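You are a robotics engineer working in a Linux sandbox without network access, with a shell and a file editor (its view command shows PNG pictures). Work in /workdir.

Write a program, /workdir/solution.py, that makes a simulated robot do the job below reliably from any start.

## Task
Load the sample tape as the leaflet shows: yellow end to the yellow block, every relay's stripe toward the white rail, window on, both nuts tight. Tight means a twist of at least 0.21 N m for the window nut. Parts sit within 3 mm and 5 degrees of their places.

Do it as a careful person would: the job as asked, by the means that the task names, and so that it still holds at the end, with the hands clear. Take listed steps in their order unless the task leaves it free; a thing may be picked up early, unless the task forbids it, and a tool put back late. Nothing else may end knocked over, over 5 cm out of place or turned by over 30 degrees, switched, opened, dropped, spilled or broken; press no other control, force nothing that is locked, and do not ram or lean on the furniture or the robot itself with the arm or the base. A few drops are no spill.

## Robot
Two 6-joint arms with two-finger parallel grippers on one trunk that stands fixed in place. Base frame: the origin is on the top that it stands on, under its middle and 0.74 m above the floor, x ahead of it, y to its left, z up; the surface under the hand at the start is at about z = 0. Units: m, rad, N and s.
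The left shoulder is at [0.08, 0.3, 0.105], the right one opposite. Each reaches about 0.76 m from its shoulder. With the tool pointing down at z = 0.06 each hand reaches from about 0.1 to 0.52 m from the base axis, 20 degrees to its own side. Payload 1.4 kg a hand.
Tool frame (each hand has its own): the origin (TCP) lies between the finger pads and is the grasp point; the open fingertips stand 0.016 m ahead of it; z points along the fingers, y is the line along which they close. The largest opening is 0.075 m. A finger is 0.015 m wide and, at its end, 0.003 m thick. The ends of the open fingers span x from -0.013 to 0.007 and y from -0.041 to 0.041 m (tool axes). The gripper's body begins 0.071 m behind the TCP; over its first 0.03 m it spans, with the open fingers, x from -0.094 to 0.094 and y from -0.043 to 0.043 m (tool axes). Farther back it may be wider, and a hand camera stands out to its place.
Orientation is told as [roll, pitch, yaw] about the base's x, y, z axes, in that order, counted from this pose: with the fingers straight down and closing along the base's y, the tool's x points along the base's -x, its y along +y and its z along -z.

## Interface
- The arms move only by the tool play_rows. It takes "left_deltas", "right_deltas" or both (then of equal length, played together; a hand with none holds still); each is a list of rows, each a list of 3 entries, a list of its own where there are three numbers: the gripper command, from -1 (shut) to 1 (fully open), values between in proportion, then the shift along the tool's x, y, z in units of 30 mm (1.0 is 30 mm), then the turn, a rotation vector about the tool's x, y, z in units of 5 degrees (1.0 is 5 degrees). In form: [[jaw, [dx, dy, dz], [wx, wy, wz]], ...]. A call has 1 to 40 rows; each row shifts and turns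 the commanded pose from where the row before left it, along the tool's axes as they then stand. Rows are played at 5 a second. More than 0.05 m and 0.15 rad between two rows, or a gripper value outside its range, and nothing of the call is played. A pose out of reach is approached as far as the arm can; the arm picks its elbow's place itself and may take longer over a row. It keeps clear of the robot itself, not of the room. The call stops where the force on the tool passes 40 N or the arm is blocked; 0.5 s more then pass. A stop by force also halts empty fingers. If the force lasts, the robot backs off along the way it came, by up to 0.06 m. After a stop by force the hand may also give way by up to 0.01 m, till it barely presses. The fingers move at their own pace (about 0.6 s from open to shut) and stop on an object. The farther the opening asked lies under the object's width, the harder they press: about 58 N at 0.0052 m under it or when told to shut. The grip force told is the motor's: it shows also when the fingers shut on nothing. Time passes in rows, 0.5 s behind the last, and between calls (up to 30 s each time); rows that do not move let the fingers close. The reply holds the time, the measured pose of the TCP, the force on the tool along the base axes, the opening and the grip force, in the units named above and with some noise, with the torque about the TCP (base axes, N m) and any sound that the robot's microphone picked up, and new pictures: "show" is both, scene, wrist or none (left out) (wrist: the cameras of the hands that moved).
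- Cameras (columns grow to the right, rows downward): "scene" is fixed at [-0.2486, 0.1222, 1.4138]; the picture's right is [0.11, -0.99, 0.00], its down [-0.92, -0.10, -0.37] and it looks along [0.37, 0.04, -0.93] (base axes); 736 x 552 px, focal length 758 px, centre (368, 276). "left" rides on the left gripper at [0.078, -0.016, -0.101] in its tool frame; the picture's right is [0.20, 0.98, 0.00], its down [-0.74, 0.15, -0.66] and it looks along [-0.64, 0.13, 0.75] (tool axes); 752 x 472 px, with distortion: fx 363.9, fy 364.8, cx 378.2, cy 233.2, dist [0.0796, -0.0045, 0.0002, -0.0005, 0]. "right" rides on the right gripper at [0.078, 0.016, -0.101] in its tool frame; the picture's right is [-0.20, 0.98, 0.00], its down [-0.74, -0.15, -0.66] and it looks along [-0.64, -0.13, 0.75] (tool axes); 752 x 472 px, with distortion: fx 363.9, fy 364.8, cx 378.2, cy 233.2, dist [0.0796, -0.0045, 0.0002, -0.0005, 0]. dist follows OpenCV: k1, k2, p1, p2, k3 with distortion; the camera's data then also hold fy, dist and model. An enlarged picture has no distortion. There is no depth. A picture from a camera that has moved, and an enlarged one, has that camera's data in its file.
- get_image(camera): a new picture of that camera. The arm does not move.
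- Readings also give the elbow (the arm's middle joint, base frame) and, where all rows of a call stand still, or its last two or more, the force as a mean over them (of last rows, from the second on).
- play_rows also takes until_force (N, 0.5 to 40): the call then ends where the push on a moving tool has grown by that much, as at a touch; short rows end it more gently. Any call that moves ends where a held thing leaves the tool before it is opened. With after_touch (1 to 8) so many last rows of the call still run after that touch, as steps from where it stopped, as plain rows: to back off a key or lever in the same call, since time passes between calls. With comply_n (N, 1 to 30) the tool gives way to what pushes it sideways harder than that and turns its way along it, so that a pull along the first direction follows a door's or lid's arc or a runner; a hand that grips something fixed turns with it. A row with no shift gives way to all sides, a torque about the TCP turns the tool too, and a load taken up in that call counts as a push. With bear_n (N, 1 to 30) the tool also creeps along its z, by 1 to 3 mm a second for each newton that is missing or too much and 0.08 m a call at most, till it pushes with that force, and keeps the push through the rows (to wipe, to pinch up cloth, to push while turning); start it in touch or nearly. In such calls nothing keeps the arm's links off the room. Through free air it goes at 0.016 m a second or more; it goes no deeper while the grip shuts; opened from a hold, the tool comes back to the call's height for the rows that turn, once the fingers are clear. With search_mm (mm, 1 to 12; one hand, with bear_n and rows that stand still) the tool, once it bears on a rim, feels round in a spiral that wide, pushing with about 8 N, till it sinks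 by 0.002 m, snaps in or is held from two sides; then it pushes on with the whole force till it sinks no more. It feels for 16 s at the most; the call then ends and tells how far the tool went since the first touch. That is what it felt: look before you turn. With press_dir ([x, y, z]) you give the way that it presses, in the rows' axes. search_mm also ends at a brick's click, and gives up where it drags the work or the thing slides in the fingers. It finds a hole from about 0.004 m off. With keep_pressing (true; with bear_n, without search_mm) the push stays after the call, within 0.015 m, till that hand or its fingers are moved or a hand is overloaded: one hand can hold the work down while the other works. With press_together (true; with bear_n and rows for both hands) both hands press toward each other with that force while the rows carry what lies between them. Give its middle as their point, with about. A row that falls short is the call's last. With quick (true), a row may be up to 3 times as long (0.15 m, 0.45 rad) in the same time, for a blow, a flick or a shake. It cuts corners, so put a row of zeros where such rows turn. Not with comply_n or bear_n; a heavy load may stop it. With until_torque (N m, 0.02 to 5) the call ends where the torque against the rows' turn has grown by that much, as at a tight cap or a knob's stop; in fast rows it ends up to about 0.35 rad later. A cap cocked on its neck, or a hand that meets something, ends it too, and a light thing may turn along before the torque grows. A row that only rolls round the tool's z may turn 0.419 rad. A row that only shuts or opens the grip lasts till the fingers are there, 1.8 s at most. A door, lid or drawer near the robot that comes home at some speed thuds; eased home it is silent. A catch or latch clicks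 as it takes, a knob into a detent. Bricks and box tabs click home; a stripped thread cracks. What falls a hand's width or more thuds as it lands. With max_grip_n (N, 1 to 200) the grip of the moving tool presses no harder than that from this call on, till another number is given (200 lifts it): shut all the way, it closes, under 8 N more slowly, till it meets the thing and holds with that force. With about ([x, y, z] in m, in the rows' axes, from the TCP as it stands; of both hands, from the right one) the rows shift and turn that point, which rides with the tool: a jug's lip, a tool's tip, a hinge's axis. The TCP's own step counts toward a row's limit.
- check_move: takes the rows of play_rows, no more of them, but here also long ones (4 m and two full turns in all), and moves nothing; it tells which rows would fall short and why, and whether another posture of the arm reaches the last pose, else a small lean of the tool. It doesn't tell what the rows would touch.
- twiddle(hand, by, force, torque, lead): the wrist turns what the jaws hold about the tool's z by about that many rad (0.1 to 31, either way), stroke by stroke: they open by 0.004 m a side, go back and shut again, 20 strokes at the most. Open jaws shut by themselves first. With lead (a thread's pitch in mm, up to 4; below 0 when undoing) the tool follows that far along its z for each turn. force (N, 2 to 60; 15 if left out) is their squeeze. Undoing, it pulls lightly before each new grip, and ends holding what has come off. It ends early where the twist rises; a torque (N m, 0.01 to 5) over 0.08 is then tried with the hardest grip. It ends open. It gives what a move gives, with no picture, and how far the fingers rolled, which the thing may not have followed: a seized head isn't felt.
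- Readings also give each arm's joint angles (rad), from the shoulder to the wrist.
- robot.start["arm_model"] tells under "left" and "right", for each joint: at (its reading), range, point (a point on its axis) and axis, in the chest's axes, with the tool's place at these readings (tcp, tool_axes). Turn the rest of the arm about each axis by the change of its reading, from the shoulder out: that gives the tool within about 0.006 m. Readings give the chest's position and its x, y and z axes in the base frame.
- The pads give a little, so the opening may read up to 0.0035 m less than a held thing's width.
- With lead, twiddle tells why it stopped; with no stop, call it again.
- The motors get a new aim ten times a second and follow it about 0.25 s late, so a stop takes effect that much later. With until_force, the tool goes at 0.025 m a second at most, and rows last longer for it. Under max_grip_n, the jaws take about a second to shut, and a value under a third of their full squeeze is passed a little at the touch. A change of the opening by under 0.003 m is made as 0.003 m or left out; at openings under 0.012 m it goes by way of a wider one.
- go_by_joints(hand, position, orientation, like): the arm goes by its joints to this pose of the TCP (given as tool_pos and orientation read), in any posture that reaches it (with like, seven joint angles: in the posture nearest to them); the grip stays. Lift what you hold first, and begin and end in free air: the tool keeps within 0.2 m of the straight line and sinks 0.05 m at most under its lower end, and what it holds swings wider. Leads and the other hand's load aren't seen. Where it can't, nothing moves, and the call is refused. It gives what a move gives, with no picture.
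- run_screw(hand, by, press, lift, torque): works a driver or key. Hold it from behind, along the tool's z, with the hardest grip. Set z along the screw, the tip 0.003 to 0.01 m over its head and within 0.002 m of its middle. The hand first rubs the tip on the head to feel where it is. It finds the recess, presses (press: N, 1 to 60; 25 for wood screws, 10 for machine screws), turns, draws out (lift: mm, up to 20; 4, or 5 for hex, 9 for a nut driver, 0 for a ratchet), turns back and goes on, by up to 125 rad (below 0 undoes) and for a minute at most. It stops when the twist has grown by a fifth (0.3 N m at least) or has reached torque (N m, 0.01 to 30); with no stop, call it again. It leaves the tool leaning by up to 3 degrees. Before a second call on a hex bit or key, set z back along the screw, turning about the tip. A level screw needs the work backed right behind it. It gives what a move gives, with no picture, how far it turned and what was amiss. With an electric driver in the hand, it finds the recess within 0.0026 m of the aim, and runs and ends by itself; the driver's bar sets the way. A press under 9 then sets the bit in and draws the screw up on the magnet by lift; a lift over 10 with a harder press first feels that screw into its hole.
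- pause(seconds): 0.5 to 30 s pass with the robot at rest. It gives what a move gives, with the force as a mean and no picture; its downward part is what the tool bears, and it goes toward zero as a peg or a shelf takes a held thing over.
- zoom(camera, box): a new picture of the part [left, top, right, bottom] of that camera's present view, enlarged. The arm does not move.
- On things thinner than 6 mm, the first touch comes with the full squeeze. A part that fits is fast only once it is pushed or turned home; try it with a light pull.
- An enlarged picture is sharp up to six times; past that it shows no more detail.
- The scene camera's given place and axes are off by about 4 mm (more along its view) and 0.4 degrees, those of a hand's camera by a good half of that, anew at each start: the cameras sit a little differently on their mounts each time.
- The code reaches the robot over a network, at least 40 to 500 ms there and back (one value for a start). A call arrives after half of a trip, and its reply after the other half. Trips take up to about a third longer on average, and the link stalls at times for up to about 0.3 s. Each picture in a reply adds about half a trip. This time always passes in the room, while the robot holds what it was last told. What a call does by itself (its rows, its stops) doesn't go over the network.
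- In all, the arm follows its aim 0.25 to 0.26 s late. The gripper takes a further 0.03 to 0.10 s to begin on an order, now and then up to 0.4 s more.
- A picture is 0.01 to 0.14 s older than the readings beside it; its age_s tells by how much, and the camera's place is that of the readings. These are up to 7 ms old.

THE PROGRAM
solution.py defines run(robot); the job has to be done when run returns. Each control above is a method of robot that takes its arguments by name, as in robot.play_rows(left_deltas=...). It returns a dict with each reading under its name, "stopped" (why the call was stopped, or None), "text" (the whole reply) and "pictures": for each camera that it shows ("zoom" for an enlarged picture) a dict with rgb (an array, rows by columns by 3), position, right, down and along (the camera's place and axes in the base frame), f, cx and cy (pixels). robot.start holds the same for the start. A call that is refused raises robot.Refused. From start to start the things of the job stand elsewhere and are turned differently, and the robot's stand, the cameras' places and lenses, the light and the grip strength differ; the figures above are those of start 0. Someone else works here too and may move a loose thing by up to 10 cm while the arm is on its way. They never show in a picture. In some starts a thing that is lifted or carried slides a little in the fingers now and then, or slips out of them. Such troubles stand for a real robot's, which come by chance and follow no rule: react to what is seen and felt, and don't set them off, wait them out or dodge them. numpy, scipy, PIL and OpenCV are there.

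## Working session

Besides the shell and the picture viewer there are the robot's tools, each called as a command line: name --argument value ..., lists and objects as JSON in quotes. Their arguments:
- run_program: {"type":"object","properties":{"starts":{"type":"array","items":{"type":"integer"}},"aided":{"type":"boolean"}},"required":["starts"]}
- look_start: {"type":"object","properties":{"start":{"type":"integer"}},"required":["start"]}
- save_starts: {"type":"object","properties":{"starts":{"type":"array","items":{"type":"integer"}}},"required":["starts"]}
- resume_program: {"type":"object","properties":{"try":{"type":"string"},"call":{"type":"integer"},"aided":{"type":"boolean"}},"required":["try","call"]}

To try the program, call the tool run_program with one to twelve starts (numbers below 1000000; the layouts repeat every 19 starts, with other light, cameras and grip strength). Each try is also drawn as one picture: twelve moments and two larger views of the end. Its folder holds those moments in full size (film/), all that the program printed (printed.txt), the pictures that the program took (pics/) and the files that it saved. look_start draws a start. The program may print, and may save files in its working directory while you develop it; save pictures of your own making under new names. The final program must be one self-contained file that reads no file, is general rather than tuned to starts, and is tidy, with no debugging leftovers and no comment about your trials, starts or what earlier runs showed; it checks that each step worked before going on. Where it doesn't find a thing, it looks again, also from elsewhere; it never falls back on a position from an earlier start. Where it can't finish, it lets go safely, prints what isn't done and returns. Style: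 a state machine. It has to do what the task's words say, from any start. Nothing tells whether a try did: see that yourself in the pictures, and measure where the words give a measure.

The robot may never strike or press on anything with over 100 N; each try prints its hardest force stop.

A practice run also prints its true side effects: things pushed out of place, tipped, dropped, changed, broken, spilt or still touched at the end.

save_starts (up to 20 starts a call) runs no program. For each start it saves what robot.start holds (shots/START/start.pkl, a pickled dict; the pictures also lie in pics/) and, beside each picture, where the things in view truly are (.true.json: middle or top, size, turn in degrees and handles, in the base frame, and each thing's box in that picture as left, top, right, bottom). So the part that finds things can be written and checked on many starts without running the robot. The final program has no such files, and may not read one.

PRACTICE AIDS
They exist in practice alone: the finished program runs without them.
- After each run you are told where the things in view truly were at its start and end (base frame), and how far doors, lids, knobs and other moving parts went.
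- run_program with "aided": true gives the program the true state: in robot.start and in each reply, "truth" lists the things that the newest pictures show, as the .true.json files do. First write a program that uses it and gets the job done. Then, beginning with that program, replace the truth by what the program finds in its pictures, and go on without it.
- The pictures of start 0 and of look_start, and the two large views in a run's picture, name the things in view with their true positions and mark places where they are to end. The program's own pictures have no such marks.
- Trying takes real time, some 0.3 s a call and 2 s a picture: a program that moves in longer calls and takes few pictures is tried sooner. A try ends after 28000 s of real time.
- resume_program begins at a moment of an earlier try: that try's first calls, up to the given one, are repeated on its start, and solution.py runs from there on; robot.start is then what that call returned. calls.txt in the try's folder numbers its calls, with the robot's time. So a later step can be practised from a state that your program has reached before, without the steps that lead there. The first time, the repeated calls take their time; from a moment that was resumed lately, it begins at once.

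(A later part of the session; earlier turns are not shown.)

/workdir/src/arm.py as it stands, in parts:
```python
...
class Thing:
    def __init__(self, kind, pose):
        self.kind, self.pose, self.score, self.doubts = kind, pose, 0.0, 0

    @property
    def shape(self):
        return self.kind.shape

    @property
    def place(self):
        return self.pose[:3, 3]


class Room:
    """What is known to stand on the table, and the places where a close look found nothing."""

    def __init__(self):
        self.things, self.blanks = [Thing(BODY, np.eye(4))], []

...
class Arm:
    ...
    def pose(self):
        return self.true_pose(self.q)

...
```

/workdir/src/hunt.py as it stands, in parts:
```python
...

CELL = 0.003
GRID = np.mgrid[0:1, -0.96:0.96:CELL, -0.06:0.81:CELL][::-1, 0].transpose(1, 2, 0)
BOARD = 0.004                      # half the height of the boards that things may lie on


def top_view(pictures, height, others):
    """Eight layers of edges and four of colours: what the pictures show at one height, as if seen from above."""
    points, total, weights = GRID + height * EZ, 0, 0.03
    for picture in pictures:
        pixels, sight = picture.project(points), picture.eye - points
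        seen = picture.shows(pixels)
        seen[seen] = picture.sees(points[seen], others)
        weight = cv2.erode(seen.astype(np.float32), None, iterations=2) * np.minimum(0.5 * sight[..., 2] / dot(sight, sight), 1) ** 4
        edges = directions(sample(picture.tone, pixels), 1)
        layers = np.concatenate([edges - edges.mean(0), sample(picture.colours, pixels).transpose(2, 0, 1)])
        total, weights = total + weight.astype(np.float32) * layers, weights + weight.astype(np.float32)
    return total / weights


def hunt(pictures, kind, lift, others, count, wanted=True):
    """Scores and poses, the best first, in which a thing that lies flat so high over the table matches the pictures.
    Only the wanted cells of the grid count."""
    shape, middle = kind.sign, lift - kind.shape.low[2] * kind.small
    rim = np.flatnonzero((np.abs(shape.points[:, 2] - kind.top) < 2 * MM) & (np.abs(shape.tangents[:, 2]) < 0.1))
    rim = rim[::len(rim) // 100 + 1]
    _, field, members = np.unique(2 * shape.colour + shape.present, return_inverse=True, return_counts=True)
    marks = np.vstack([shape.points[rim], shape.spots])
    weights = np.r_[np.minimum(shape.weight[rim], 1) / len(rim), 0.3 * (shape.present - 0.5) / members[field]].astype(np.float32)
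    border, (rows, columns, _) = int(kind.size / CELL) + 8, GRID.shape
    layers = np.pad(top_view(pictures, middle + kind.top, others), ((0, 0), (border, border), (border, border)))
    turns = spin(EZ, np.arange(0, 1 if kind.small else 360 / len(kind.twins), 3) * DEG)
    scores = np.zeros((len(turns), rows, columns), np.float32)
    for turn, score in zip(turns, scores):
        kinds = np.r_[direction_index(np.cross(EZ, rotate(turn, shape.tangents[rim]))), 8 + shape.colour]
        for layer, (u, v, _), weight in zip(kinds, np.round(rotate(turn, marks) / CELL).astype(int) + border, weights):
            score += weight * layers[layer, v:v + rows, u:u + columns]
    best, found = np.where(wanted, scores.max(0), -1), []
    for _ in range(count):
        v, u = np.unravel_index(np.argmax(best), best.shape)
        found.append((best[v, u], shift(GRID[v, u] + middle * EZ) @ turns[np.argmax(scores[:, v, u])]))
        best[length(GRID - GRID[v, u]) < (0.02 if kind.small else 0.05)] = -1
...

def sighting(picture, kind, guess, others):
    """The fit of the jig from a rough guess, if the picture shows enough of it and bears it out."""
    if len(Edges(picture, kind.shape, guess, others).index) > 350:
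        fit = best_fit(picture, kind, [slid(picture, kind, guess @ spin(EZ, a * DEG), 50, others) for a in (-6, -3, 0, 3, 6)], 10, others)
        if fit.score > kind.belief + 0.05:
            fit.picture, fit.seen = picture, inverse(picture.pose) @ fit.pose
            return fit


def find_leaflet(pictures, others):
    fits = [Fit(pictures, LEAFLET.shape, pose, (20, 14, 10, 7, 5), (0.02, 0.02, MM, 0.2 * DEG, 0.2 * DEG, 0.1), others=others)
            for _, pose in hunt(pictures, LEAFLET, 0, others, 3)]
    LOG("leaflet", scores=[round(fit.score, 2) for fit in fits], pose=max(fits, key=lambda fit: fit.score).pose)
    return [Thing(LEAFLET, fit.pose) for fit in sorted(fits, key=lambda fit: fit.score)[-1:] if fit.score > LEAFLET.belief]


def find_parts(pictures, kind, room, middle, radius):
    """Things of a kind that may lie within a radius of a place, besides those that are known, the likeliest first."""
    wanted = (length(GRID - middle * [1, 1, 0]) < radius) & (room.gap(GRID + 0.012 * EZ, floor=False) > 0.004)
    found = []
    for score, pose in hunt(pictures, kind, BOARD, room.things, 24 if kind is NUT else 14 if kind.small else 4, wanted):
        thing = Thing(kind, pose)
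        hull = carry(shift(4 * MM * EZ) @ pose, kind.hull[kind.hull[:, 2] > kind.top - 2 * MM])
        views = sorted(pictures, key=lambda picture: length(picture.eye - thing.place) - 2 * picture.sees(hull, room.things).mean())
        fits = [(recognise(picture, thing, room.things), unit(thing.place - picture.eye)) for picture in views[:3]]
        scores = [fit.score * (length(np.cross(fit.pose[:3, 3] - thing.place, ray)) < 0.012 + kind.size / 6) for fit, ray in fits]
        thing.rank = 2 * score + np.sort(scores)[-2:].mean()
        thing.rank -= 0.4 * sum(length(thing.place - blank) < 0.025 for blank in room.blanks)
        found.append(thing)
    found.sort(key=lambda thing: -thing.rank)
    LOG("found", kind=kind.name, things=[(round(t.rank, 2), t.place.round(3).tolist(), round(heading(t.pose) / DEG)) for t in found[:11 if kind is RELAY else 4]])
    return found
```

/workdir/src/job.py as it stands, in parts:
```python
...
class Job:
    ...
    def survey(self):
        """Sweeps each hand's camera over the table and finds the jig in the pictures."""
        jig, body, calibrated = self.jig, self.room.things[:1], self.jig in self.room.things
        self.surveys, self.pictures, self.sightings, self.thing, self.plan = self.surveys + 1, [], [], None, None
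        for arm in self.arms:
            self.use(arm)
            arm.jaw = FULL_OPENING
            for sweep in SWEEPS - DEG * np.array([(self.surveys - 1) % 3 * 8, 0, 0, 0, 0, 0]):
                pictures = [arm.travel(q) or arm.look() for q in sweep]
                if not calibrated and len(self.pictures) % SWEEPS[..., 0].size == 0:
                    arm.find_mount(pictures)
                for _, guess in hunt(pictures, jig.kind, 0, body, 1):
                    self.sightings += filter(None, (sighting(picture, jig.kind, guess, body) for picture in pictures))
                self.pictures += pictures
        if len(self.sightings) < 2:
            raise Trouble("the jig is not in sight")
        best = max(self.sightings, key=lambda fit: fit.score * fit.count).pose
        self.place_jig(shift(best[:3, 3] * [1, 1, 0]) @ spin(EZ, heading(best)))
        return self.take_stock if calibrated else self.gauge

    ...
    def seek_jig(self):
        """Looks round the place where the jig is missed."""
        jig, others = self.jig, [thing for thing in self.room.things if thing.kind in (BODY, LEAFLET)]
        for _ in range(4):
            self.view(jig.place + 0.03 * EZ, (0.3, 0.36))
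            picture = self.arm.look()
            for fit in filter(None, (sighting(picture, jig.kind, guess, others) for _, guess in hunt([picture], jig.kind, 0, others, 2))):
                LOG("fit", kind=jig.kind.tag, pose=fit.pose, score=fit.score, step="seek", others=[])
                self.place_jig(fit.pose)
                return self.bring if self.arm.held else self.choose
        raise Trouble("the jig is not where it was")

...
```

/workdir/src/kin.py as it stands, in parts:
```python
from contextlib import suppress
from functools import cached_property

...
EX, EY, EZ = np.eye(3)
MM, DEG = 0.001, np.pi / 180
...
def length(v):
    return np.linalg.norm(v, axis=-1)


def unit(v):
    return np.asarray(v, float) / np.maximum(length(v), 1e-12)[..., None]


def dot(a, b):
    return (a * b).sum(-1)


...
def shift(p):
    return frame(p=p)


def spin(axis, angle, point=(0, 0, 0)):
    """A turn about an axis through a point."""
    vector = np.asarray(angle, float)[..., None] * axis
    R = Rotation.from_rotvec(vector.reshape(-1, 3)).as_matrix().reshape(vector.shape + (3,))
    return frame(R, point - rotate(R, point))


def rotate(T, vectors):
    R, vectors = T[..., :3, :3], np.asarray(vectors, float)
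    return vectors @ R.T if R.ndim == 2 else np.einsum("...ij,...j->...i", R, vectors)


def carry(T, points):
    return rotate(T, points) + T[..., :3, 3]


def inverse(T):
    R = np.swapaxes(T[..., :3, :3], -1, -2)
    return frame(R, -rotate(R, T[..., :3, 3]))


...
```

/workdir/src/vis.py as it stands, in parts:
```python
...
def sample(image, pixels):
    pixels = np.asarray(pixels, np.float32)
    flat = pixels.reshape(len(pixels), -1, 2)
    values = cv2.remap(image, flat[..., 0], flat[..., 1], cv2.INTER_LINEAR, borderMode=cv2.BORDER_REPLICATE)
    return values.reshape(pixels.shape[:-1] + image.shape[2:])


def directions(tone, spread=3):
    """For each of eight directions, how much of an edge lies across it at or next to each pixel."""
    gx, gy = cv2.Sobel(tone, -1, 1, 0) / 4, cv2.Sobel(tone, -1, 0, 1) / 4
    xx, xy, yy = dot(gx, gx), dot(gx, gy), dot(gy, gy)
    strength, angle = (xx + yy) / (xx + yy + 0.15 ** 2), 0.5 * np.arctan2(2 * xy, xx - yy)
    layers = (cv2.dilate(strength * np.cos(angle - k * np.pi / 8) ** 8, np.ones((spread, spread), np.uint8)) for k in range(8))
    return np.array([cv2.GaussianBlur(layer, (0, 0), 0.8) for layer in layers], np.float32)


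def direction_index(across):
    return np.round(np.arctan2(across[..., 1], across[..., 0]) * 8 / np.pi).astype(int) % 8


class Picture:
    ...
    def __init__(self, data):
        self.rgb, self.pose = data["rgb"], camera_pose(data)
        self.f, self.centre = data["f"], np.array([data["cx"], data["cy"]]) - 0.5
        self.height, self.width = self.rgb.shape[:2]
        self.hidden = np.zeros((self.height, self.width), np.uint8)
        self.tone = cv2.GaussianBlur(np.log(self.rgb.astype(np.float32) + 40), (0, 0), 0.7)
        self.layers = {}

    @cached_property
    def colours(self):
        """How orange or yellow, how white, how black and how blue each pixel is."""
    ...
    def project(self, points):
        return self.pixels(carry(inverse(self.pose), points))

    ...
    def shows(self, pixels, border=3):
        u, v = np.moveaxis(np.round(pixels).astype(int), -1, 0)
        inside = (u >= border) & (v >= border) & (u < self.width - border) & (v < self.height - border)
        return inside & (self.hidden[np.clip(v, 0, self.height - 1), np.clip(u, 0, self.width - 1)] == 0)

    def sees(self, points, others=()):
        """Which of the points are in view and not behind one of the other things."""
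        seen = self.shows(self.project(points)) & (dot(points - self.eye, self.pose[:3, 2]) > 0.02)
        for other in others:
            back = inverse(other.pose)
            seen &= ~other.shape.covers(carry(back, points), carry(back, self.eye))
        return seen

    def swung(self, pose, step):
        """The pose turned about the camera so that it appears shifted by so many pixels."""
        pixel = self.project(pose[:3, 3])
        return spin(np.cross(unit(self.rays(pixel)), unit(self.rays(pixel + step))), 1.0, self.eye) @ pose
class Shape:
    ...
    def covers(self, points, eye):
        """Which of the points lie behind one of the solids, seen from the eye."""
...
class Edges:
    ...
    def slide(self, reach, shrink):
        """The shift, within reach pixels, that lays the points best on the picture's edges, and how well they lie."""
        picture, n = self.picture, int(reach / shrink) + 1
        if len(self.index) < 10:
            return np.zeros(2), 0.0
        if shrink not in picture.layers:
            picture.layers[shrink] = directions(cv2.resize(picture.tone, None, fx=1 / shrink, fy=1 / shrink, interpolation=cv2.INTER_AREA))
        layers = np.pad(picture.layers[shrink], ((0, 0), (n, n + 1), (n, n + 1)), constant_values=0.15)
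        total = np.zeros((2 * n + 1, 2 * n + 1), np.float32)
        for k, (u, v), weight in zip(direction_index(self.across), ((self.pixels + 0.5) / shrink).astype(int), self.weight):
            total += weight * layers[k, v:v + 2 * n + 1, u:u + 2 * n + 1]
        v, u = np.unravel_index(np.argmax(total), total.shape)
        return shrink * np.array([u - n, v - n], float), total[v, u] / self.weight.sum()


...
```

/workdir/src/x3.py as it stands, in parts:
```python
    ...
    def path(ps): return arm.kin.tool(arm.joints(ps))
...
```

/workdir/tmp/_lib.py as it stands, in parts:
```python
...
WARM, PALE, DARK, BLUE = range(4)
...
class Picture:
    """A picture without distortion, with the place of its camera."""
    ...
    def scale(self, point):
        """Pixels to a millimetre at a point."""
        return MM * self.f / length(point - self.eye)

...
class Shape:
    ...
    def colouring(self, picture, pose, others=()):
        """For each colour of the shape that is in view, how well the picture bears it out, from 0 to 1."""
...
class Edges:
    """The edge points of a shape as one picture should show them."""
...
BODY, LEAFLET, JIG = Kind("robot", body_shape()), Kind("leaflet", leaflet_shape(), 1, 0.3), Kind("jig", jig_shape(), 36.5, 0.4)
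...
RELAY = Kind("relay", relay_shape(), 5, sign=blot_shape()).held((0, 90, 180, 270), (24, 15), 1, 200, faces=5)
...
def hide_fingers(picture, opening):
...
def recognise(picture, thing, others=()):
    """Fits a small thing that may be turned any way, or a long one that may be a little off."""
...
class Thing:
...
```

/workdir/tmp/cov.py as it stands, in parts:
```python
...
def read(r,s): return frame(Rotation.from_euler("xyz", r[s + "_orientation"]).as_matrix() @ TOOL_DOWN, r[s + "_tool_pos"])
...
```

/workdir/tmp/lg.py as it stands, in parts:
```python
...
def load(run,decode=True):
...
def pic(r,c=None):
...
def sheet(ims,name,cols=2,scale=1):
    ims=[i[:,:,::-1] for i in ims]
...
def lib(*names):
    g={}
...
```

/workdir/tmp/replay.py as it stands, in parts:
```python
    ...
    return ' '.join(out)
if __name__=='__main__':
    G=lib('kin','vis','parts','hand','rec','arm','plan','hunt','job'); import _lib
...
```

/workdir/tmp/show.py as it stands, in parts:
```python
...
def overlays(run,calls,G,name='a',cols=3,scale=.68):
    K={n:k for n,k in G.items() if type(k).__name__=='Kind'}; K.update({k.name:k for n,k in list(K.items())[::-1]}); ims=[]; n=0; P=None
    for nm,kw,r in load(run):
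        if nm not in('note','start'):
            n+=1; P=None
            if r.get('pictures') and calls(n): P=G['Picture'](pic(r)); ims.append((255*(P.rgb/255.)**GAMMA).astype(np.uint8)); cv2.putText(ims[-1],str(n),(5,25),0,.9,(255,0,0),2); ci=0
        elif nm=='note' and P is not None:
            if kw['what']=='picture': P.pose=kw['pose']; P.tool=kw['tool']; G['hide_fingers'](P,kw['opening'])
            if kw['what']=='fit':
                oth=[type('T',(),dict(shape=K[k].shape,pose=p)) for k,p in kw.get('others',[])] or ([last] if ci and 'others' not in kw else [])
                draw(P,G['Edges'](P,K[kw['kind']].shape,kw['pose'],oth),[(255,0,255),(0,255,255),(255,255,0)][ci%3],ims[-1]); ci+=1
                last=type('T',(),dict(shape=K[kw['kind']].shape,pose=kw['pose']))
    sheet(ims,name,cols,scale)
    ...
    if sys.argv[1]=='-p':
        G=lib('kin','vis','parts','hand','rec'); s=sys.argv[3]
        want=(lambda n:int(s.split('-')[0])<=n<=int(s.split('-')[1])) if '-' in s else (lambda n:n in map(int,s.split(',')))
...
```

```bash
cd /workdir/src; python - <<'EOF'
import re
def sub(f,a,b):
    s=open(f).read(); assert s.count(a)==1,(f,a,s.count(a)); open(f,'w').write(s.replace(a,b))
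sub('kin.py','from functools import cached_property','from functools import lru_cache')
sub('vis.py','''    gx, gy = cv2.Sobel(tone, -1, 1, 0) / 4, cv2.Sobel(tone, -1, 0, 1) / 4
    xx, xy, yy = dot(gx, gx), dot(gx, gy), dot(gy, gy)
    strength, angle = (xx + yy) / (xx + yy + 0.15 ** 2), 0.5 * np.arctan2(2 * xy, xx - yy)
    layers = (cv2.dilate(strength * np.cos(angle - k * np.pi / 8) ** 8, np.ones((spread, spread), np.uint8)) for k in range(8))
    return np.array([cv2.GaussianBlur(layer, (0, 0), 0.8) for layer in layers], np.float32)
''','''    gx, gy = cv2.Sobel(tone, -1, 1, 0) / 4, cv2.Sobel(tone, -1, 0, 1) / 4
    xx, xy, yy = (product @ np.ones(3, np.float32) for product in (gx * gx, gx * gy, gy * gy))
    strength, angle = (xx + yy) / (xx + yy + 0.15 ** 2), 0.5 * np.arctan2(2 * xy, xx - yy)
    layers = (strength * ((np.cos(angle - k * np.pi / 8) ** 2) ** 2) ** 2 for k in range(8))
    return np.array([cv2.GaussianBlur(cv2.dilate(layer, np.ones((spread, spread))), (0, 0), 0.8) for layer in layers], np.float32)
''')
sub('vis.py','''        self.tone = cv2.GaussianBlur(np.log(self.rgb.astype(np.float32) + 40), (0, 0), 0.7)
        self.layers = {}

    @cached_property
    def colours(self):''','''
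    @property
    @lru_cache(6)
    def tone(self):
        return cv2.GaussianBlur(np.log(self.rgb.astype(np.float32) + 40), (0, 0), 0.7)

    @lru_cache(3)
    def layers(self, shrink):
        return directions(cv2.resize(self.tone, None, fx=1 / shrink, fy=1 / shrink, interpolation=cv2.INTER_AREA))

    @property
    @lru_cache(3)
    def colours(self):''')
sub('vis.py','''        picture, n = self.picture, int(reach / shrink) + 1
        if len(self.index) < 10:
            return np.zeros(2), 0.0
        if shrink not in picture.layers:
            picture.layers[shrink] = directions(cv2.resize(picture.tone, None, fx=1 / shrink, fy=1 / shrink, interpolation=cv2.INTER_AREA))
        layers = np.pad(picture.layers[shrink], ''','''        if len(self.index) < 10:
            return np.zeros(2), 0.0
        n = int(reach / shrink) + 1
        layers = np.pad(self.picture.layers(shrink), ''')
s=open('hunt.py').read()
a=s.index('CELL = '); b=s.index('def sighting')
s=s[:a]+'''CELL = 0.003
GRID = np.mgrid[0:1, -0.96:0.96:CELL, -0.06:0.81:CELL][::-1, 0].transpose(1, 2, 0)
BOARD = 0.004                      # half the height of the boards that things may lie on


def window(mask, border=0):
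    """The rows and the columns that hold the cells of a mask."""
    return tuple(slice(max(index.min(initial=10 ** 6) - border, 0), index.max(initial=0) + border + 1) for index in np.nonzero(mask))


def top_view(pictures, grid, others):
    """Eight layers of edges and four of colours: what the pictures show at the grid's points, as if seen from above."""
    total, weights = np.zeros((12,) + grid.shape[:2], np.float32), np.full(grid.shape[:2], 0.03, np.float32)
    for picture in pictures:
        pixels, sight = picture.project(grid), picture.eye - grid
        weight = np.minimum(0.5 * sight[..., 2] / dot(sight, sight), 1).astype(np.float32) ** 4
        seen = picture.shows(pixels) & (weight > 0.001)
        seen[seen] = picture.sees(grid[seen], others)
        if seen.any():
            rows, columns = part = window(seen, 3)
            weight = (weight * cv2.erode(seen.astype(np.float32), None, iterations=2))[part]
            edges = directions(sample(picture.tone, pixels[part]), 1)
            total[:8, rows, columns] += weight * (edges - edges.mean(0))
            total[8:, rows, columns] += weight * sample(picture.colours, pixels[part]).transpose(2, 0, 1)
            weights[part] += weight
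    return total / weights


def hunt(pictures, kind, lift, others, count, wanted):
    """Scores and poses, the best first, in which a thing that lies flat so high over the table matches the pictures.
    Only the wanted cells of the grid count."""
    shape, middle = kind.sign, lift - kind.shape.low[2] * kind.small
    rim = np.flatnonzero((np.abs(shape.points[:, 2] - kind.top) < 2 * MM) & (np.abs(shape.tangents[:, 2]) < 0.1))
    rim = rim[::len(rim) // 100 + 1]
    _, field, members = np.unique(2 * shape.colour + shape.present, return_inverse=True, return_counts=True)
    marks = np.vstack([shape.points[rim], shape.spots])
    weights = np.r_[np.minimum(shape.weight[rim], 1) / len(rim), 0.3 * (shape.present - 0.5) / members[field]].astype(np.float32)
    border = int(length(marks[:, :2]).max() / CELL) + 2
    grid, wanted = GRID[window(wanted, border)], wanted[window(wanted, border)]
    layers = np.pad(top_view(pictures, grid + (middle + kind.top) * EZ, others), ((0, 0), (border, border), (border, border)))
    part = rows, columns = window(wanted)
    best, yaws = np.zeros(wanted.shape, np.float32), np.zeros(wanted.shape)
    for yaw in np.arange(0, 1 if kind.small else 360 / len(kind.twins), 3) * DEG:
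        turn, score = spin(EZ, yaw), np.zeros_like(best[part])
        kinds = np.r_[direction_index(np.cross(EZ, rotate(turn, shape.tangents[rim]))), 8 + shape.colour]
        for layer, (u, v, _), weight in zip(kinds, np.round(rotate(turn, marks) / CELL).astype(int) + border, weights):
            cv2.scaleAdd(layers[layer, v:, u:][rows, columns], float(weight), score, score)
        yaws[part][score > best[part]] = yaw
        best[part] = np.maximum(best[part], score * wanted[part])
    found = []
    while len(found) < count and best.max() > 0:
        cell = np.unravel_index(np.argmax(best), best.shape)
        found.append((best[cell], shift(grid[cell] + middle * EZ) @ spin(EZ, yaws[cell])))
        best[length(grid - grid[cell]) < (0.02 if kind.small else 0.05)] = 0
    return found


def within(place, radius):
    """The cells of the grid that are near a place."""
    return length((GRID - place)[..., :2]) < radius


'''+s[b:]
s=s.replace("hunt(pictures, LEAFLET, 0, others, 3)","hunt(pictures, LEAFLET, 0, others, 3, within(AHEAD, 0.5))")
s=s.replace("wanted = (length(GRID - middle * [1, 1, 0]) < radius) &","wanted = within(middle, radius) &")
s=s.replace('''        fits = [(recognise(picture, thing, room.things), unit(thing.place - picture.eye)) for picture in views[:3]]
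''','''        cloud = carry(pose, 1.5 * kind.hull + 0.01 * unit(kind.hull))
        fits = [(recognise(picture, thing, picture.hiding(cloud, room.things)), unit(thing.place - picture.eye)) for picture in views[:3]]
''')
s=s.replace("BOARD = 0.004 ","AHEAD = np.array([0.3, 0, 0])       # the middle of the hands' common workspace\nBOARD = 0.004 ")
open('hunt.py','w').write(s)
sub('vis.py','''        for other in others:
            back = inverse(other.pose)
            seen &= ~other.shape.covers(carry(back, points), carry(back, self.eye))
        return seen
''','''        for other in others:
            seen &= ~other.hides(points, self.eye)
        return seen

    def hiding(self, points, others):
        """Those of the other things that hide one of the points."""
        return [other for other in others if other.hides(points, self.eye).any()]
''')
sub('arm.py','''        return self.pose[:3, 3]


class Room''','''        return self.pose[:3, 3]

    def hides(self, points, eye):
        back = inverse(self.pose)
        return self.shape.covers(carry(back, points), carry(back, eye))


class Room''')
sub('job.py','hunt(pictures, jig.kind, 0, body, 1)','hunt(pictures, jig.kind, 0, body, 1, within(AHEAD, 0.45))')
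sub('job.py','hunt([picture], jig.kind, 0, others, 2))','hunt([picture], jig.kind, 0, others, 2, within(jig.place, 0.2)))')
EOF
cd ../tmp; sed -i "s/oth=\[type('T',(),dict(shape=K\[k\].shape,pose=p)) for k,p in kw.get('others',\[\])\]/oth=[G['Thing'](K[k],p) for k,p in kw.get('others',[])]/; s/last=type('T',(),dict(shape=K\[kw\['kind'\]\].shape,pose=kw\['pose'\]))/last=G['Thing'](K[kw['kind']],kw['pose'])/; s/G=lib('kin','vis','parts','hand','rec'); s=/G=lib('kin','vis','parts','hand','rec','arm'); s=/" show.py;  python -m cProfile -s tottime replay.py 18_11 -v | head -30
```

```text
18_11 start 120MB
   survey 11s 271MB
   leaflet  17s 285MB []
   gauge 34s 285MB
   leaflet  38s 310MB []
   found strip 44s 310MB [np.float64(1.38), np.float64(0.98), np.float64(0.75), np.float64(0.66)]
   found window 51s 310MB [np.float64(1.97), np.float64(1.51), np.float64(1.47), np.float64(1.17)]
   found relay 68s 315MB [np.float64(1.2), np.float64(1.17), np.float64(1.13), np.float64(1.12), np.float64(1.09), np.float64(1.08), np.float64(1.06), np.float64(0.88), np.float64(0.39), np.float64(0.34), np.float64(0.2)]
   found nut 92s 315MB [np.float64(1.45), np.float64(1.36), np.float64(0.92), np.float64(0.91)]
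   take_stock 92s 315MB
s:28(1.38) w:34(1.97) r:4(1.20) r:4(1.17) r:6(1.13) r:22(1.12) r:9(1.09) r:14(1.08) r:16(1.06) r:14(0.88) n:17(1.45) n:20(1.36)
         25719239 function calls (25665547 primitive calls) in 74.670 seconds

   Ordered by: internal time

   ncalls  tottime  percall  cumtime  percall filename:lineno(function)
    33150   10.938    0.000   17.203    0.001 _lib.py:351(covers)
   207857    6.133    0.000    6.133    0.000 {built-in method numpy._core._multiarray_umath.c_einsum}
   710122    5.704    0.000    5.704    0.000 {method 'reduce' of 'numpy.ufunc' objects}
     3335    4.605    0.001    7.031    0.002 _lib.py:412(slide)
    37041    2.883    0.000    2.883    0.000 {remap}
    12017    2.465    0.000    9.283    0.001 _lib.py:394(match)
   146175    2.393    0.000    2.393    0.000 {scaleAdd}
     1807    1.733    0.001   31.615    0.017 _lib.py:428(__init__)
    53459    1.695    0.000    1.695    0.000 _lib.py:224(pixels)
    92707    1.566    0.000    4.812    0.000 numeric.py:1556(cross)
     3136    1.447    0.000    1.447    0.000 {GaussianBlur}
    48068    1.299    0.000    4.929    0.000 _lib.py:397(<genexpr>)
   599410    1.245    0.000    1.912    0.000 numeric.py:1420(normalize_axis_tuple)
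   220943    1.218    0.000    4.183    0.000 _linalg.py:2623(norm)
```

```bash
cd /workdir/tmp
cat > mkds.py <<'EOF'
"""collect close-ups with fits: python mkds.py out.pkl KIND runs..."""
from lg import *
import os
out=[]
for run in sorted(sum((glob.glob('/workdir/runs/'+a) for a in sys.argv[3:]),[])):
    if not os.path.exists(run+'/log.pkl'): continue
    n=0; cur=None
    for nm,kw,r in load(run):
        if nm not in('note','start'):
            n+=1; cur=dict(run=os.path.basename(run),call=n,data=list(r['pictures'].values())[0],truth=r.get('truth')) if r.get('pictures') else None
        elif nm=='note' and cur:
            if kw['what']=='picture': cur['reg']=kw
            if kw['what']=='fit' and kw['kind'].upper()==sys.argv[2] and 'reg' in cur and 'fit' not in cur: cur['fit']=kw; out.append(cur)
pickle.dump(out,open(sys.argv[1],'wb'))
import collections; print(collections.Counter((o['run'],o['fit']['step']) for o in out if o['fit']['step'] in('inspect','approach')))
EOF
python mkds.py relays.pkl RELAY '015*' '017*' '018*' '014*' '013*' '012*'; ls -la relays.pkl
```

```text
Counter({('018_start11', 'approach'): 45, ('018_start3', 'inspect'): 37, ('018_start11', 'inspect'): 19, ('017_start5', 'inspect'): 14, ('017_start2', 'inspect'): 13, ('017_start2', 'approach'): 13, ('017_start5', 'approach'): 13, ('018_start3', 'approach'): 13, ('017_start3', 'inspect'): 9, ('017_start3', 'approach'): 8, ('013_start10', 'inspect'): 5, ('013_start10', 'approach'): 5, ('017_start0', 'inspect'): 5, ('013_start2', 'inspect'): 4, ('013_start2', 'approach'): 4, ('015_start2', 'inspect'): 4, ('015_start2', 'approach'): 4, ('015_start0', 'inspect'): 3, ('015_start0', 'approach'): 3, ('017_start0', 'approach'): 3, ('017_start12', 'inspect'): 3, ('017_start10', 'inspect'): 2, ('013_start0',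 'inspect'): 1, ('013_start0', 'approach'): 1, ('013_start12', 'inspect'): 1, ('013_start12', 'approach'): 1, ('017_start10', 'approach'): 1, ('017_start12', 'approach'): 1})
-rw-r--r-- 1 agent agent 250964341 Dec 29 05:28 relays.pkl
```

```bash
cd /workdir/tmp; cat > rds.py <<'EOF'
from lg import *
G=lib('kin','vis','parts','hand','rec','arm'); globals().update(G)
K={n:k for n,k in G.items() if type(k).__name__=='Kind'}; K.update({k.name:k for n,k in list(K.items())[::-1]})
def picture(o):
    P=Picture(dict(o['data'],rgb=cv2.imdecode(o['data']['rgb'],1))); P.pose=o['reg']['pose']; P.tool=o['reg']['tool']; hide_fingers(P,o['reg']['opening']); return P
def others(o): return [Thing(K[k],p) for k,p in o['fit'].get('others',[])]
def crop(P,pose,kind,oth,text,dots=True,size=200,span=26):
    im=P.rgb.copy()
    c=P.project(pose[:3,3]); r=span*P.scale(pose[:3,3]); k=size/(2*r)
    im=cv2.warpAffine(im,np.array([[k,0,size/2-k*c[0]],[0,k,size/2-k*c[1]]]),(size,size),flags=cv2.INTER_AREA)
    if dots:
        for p in Edges(P,kind.shape,pose,oth).pixels[::2]: cv2.circle(im,tuple(np.round(((p-c)*k+size/2)*16).astype(int)),10,(0,80,255),-1,cv2.LINE_AA,4)
    cv2.putText(im,text,(2,13),0,.42,(0,0,0),3); cv2.putText(im,text,(2,13),0,.42,(255,255,255),1); return im
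if __name__=='__main__':
    D=[o for o in pickle.load(open('relays.pkl','rb')) if o['fit']['step'] in('inspect','approach')]
    pickle.dump(D,open('relays2.pkl','wb')); print(len(D))
    I=[k for k,o in enumerate(D) if o['fit']['step']=='inspect' and o['run'][:3] in('017','018')]
    print(len(I))
    sheet([crop(picture(D[k]),D[k]['fit']['pose'],RELAY,others(D[k]),'%d %s %.2f'%(k,D[k]['run'][1:3]+'_'+D[k]['run'][9:],D[k]['fit']['score']),size=150) for k in I],'a',13)
EOF
python rds.py
```

```text
235
102
```

View /workdir/tmp/a.png

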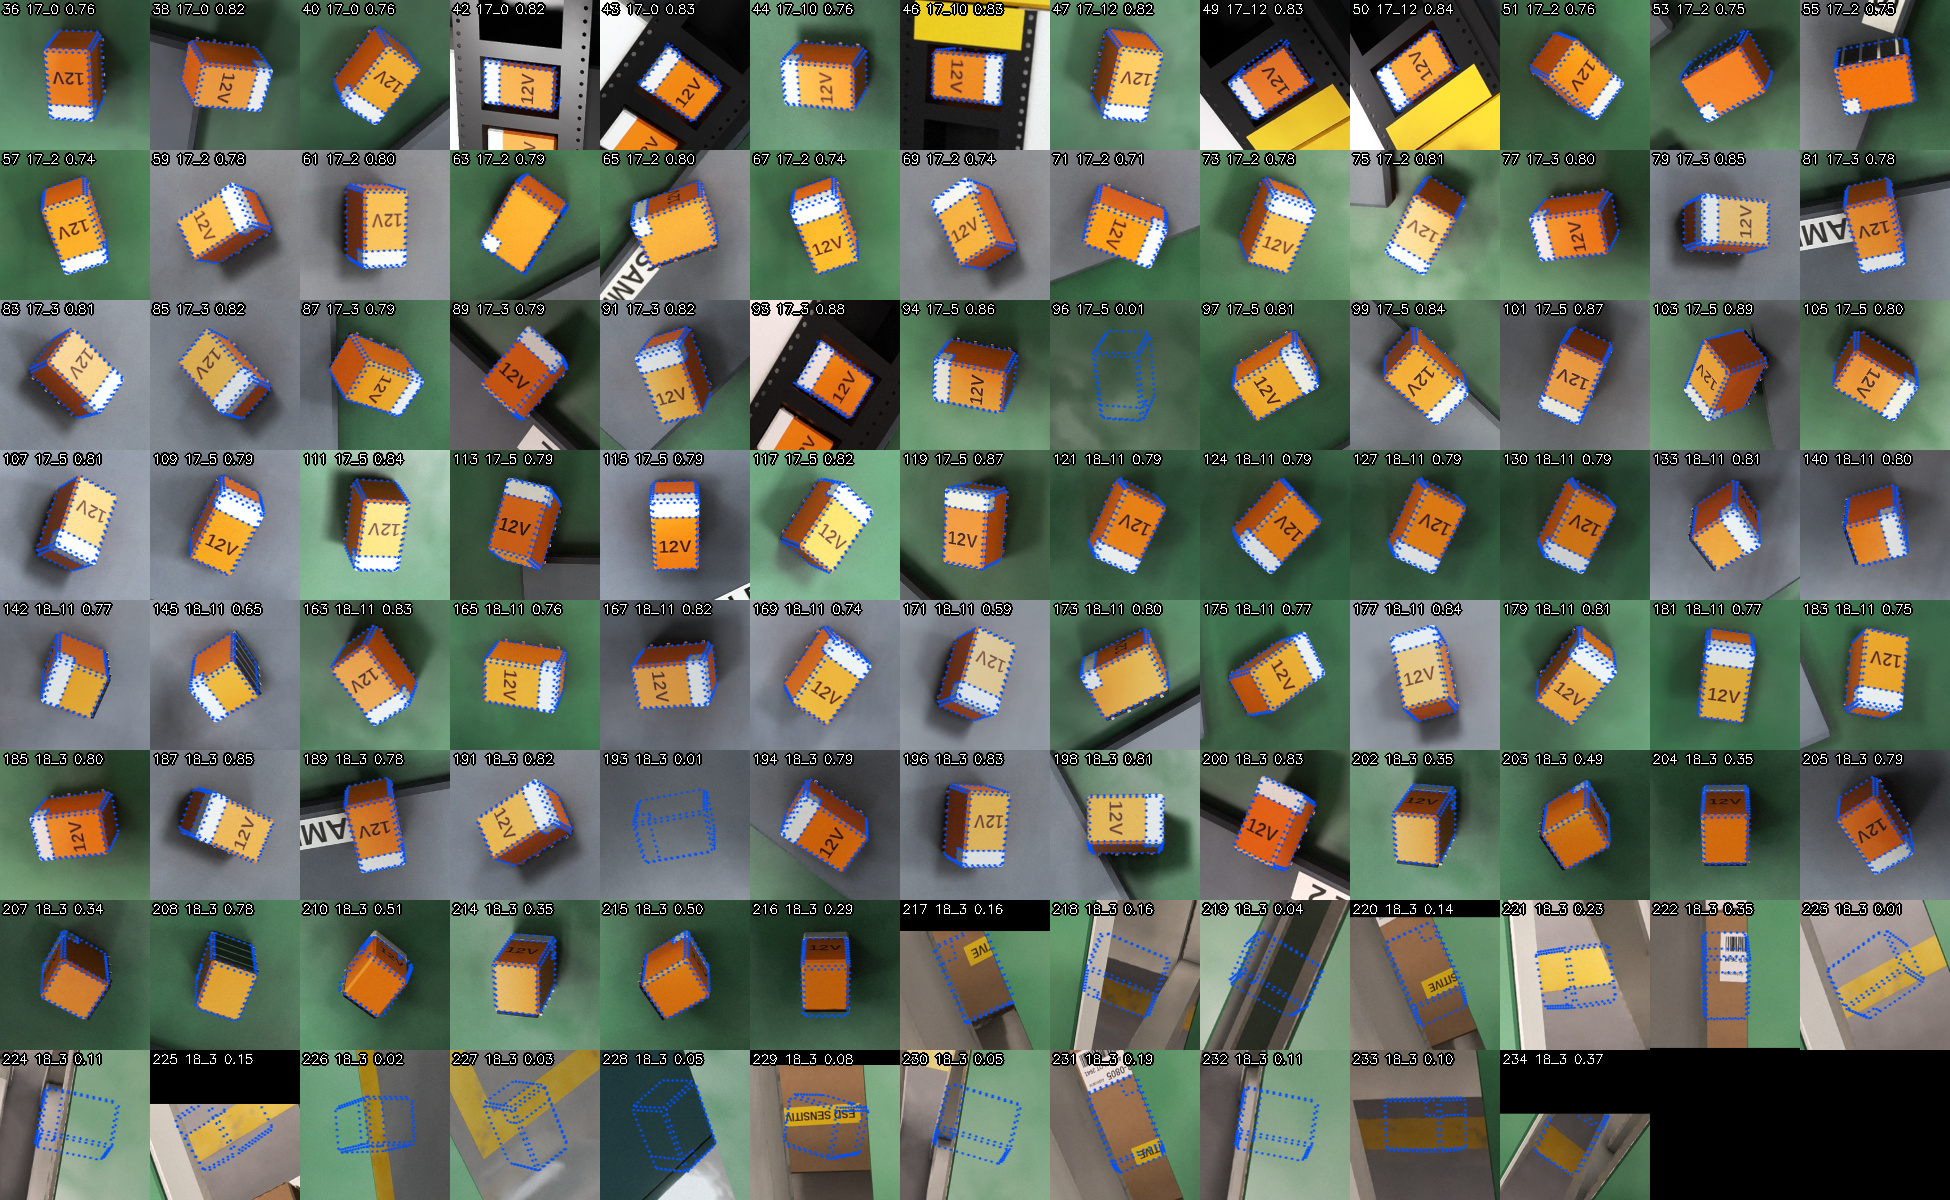

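```bash
cd /workdir/tmp; cat > r1.py <<'EOF'
from rds import *
D=pickle.load(open('relays2.pkl','rb'))
sh=RELAY.shape
for k in [202,203,204,207,210,214,215,216,171,145,79,187,65,173,113,89,111,75,177]:
    o=D[k]; P=picture(o); pose=o['fit']['pose']; eye=carry(inverse(pose),P.eye); spots=carry(pose,sh.spots)
    w=dot(sh.spot_normals,unit(eye-sh.spots)); rgb=sample(P.rgb,P.project(spots)); out=[]
    for n in np.unique(sh.spot_normals,axis=0):
        for c in (PALE,WARM,DARK):
            m=(sh.colour==c)&(w>.15)&(dot(sh.spot_normals,n)>.9)
            if m.any(): out.append('%s%s'%('WPD'[c],np.median(rgb[m],0).astype(int).tolist()))
    print(k,' '.join(out).replace(', ',','),{'WPD'[a]:round(float(v),2) for (a,b),v in sh.colouring(P,pose).items()})
EOF
python r1.py
```

```text
202 W[224,178,97] P[72,75,68] W[106,50,10] P[50,56,47] W[61,37,14] {'W': 1.0, 'P': 0.0}
203 P[145,148,139] W[174,84,14] W[197,105,15] P[79,83,72] W[102,52,18] {'W': 1.0, 'P': 0.22}
204 W[208,105,15] P[78,81,72] W[106,47,7] {'W': 1.0, 'P': 0.0}
207 W[208,127,48] P[82,87,75] W[102,52,17] P[45,49,42] W[60,29,6] {'W': 1.0, 'P': 0.0}
210 P[60,45,31] W[119,53,14] W[214,109,16] {'W': 0.96}
214 W[226,179,92] P[73,75,66] W[110,50,10] P[49,54,44] W[64,39,17] {'W': 1.0, 'P': 0.0}
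215 P[151,155,145] W[188,89,15] W[209,112,17] P[78,85,75] W[109,56,19] {'W': 1.0, 'P': 0.23}
216 W[186,94,12] D[96,41,8] {'W': 0.8, 'D': 0.06}
171 P[218,226,231] W[219,198,153] P[142,141,139] W[131,60,32] P[106,104,101] W[100,47,24] {'W': 0.39, 'P': 0.84}
145 P[213,217,218] W[202,103,37] D[48,50,54] P[237,244,246] W[238,184,62] {'W': 1.0, 'P': 1.0, 'D': 0.6}
79 P[223,229,230] W[222,186,114] P[84,83,81] W[73,36,20] {'W': 0.98, 'P': 0.75}
187 P[237,241,242] W[236,186,92] P[84,84,82] W[74,37,19] {'W': 1.0, 'P': 0.75}
65 P[251,251,245] W[250,181,64] P[166,166,145] W[161,72,20] {'W': 1.0, 'P': 0.77}
173 P[218,223,225] W[224,176,81] P[118,125,111] W[105,51,13] {'W': 1.0, 'P': 0.65}
113 P[202,198,186] W[199,94,24] P[150,151,135] W[152,61,11] {'W': 1.0, 'P': 0.77}
89 P[195,182,175] W[194,83,19] P[150,141,127] W[157,63,15] {'W': 1.0, 'P': 0.69}
111 W[84,44,11] P[254,253,253] W[254,233,142] P[134,146,131] W[121,61,19] {'W': 0.88, 'P': 0.96}
75 W[99,45,10] P[254,255,255] W[254,219,142] {'W': 0.87, 'P': 1.0}
177 W[146,64,28] P[229,238,243] W[229,199,130] W[204,139,61] {'W': 0.81, 'P': 1.0}
```

```bash
cd /workdir/tmp; cat > r2.py <<'EOF'
from lg import *
for run in sorted(glob.glob('/workdir/runs/018_*')):
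    ims=[]
    with open(run+'/log.pkl','rb') as f:
        while len(ims)<24:
            try: n,kw,r=pickle.load(f)
            except Exception: break
            if n=='zoom': ims.append(pic(r)['rgb'])
    out=[]
    for part in (ims[:12],ims[12:]):
        if not part: continue
        a=np.concatenate([cv2.blur(i,(5,5))[::4,::4].reshape(-1,3) for i in part]).astype(float)
        m=(a.min(1)>140)&(a.max(1)<250)&(a[:,0]>a[:,1]-12); w=(a[m,0]-a[m,2])/(a[m,0]+15)
        out.append(np.percentile(w,[10,50,90,97]).round(2).tolist())
    print(run[-7:],out)
EOF
python r2.py
```

```text
_start0 [[-0.11, -0.02, 0.03, 0.05], [-0.12, -0.01, 0.01, 0.04]]
_start1 [[-0.12, -0.05, 0.01, 0.03], [-0.04, 0.0, 0.09, 0.11]]
start10 [[-0.1, 0.01, 0.05, 0.08], [-0.12, 0.01, 0.04, 0.06]]
start11 [[-0.11, -0.03, 0.02, 0.04], [-0.1, -0.03, 0.02, 0.05]]
start12 [[-0.1, 0.0, 0.05, 0.06]]
start15 [[-0.11, 0.0, 0.05, 0.07], [-0.13, -0.01, 0.04, 0.06]]
start17 [[-0.09, 0.01, 0.06, 0.08], [-0.09, 0.02, 0.05, 0.07]]
_start3 [[-0.02, 0.07, 0.11, 0.13], [-0.09, 0.02, 0.05, 0.07]]
_start4 [[-0.1, 0.02, 0.05, 0.07], [0.02, 0.05, 0.07, 0.08]]
_start6 [[-0.1, -0.01, 0.04, 0.05], [-0.07, -0.03, 0.0, 0.15]]
_start7 [[-0.1, 0.01, 0.05, 0.06], [-0.02, 0.03, 0.06, 0.07]]
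_start9 [[-0.01, 0.09, 0.12, 0.14], [-0.08, 0.03, 0.08, 0.11]]
```

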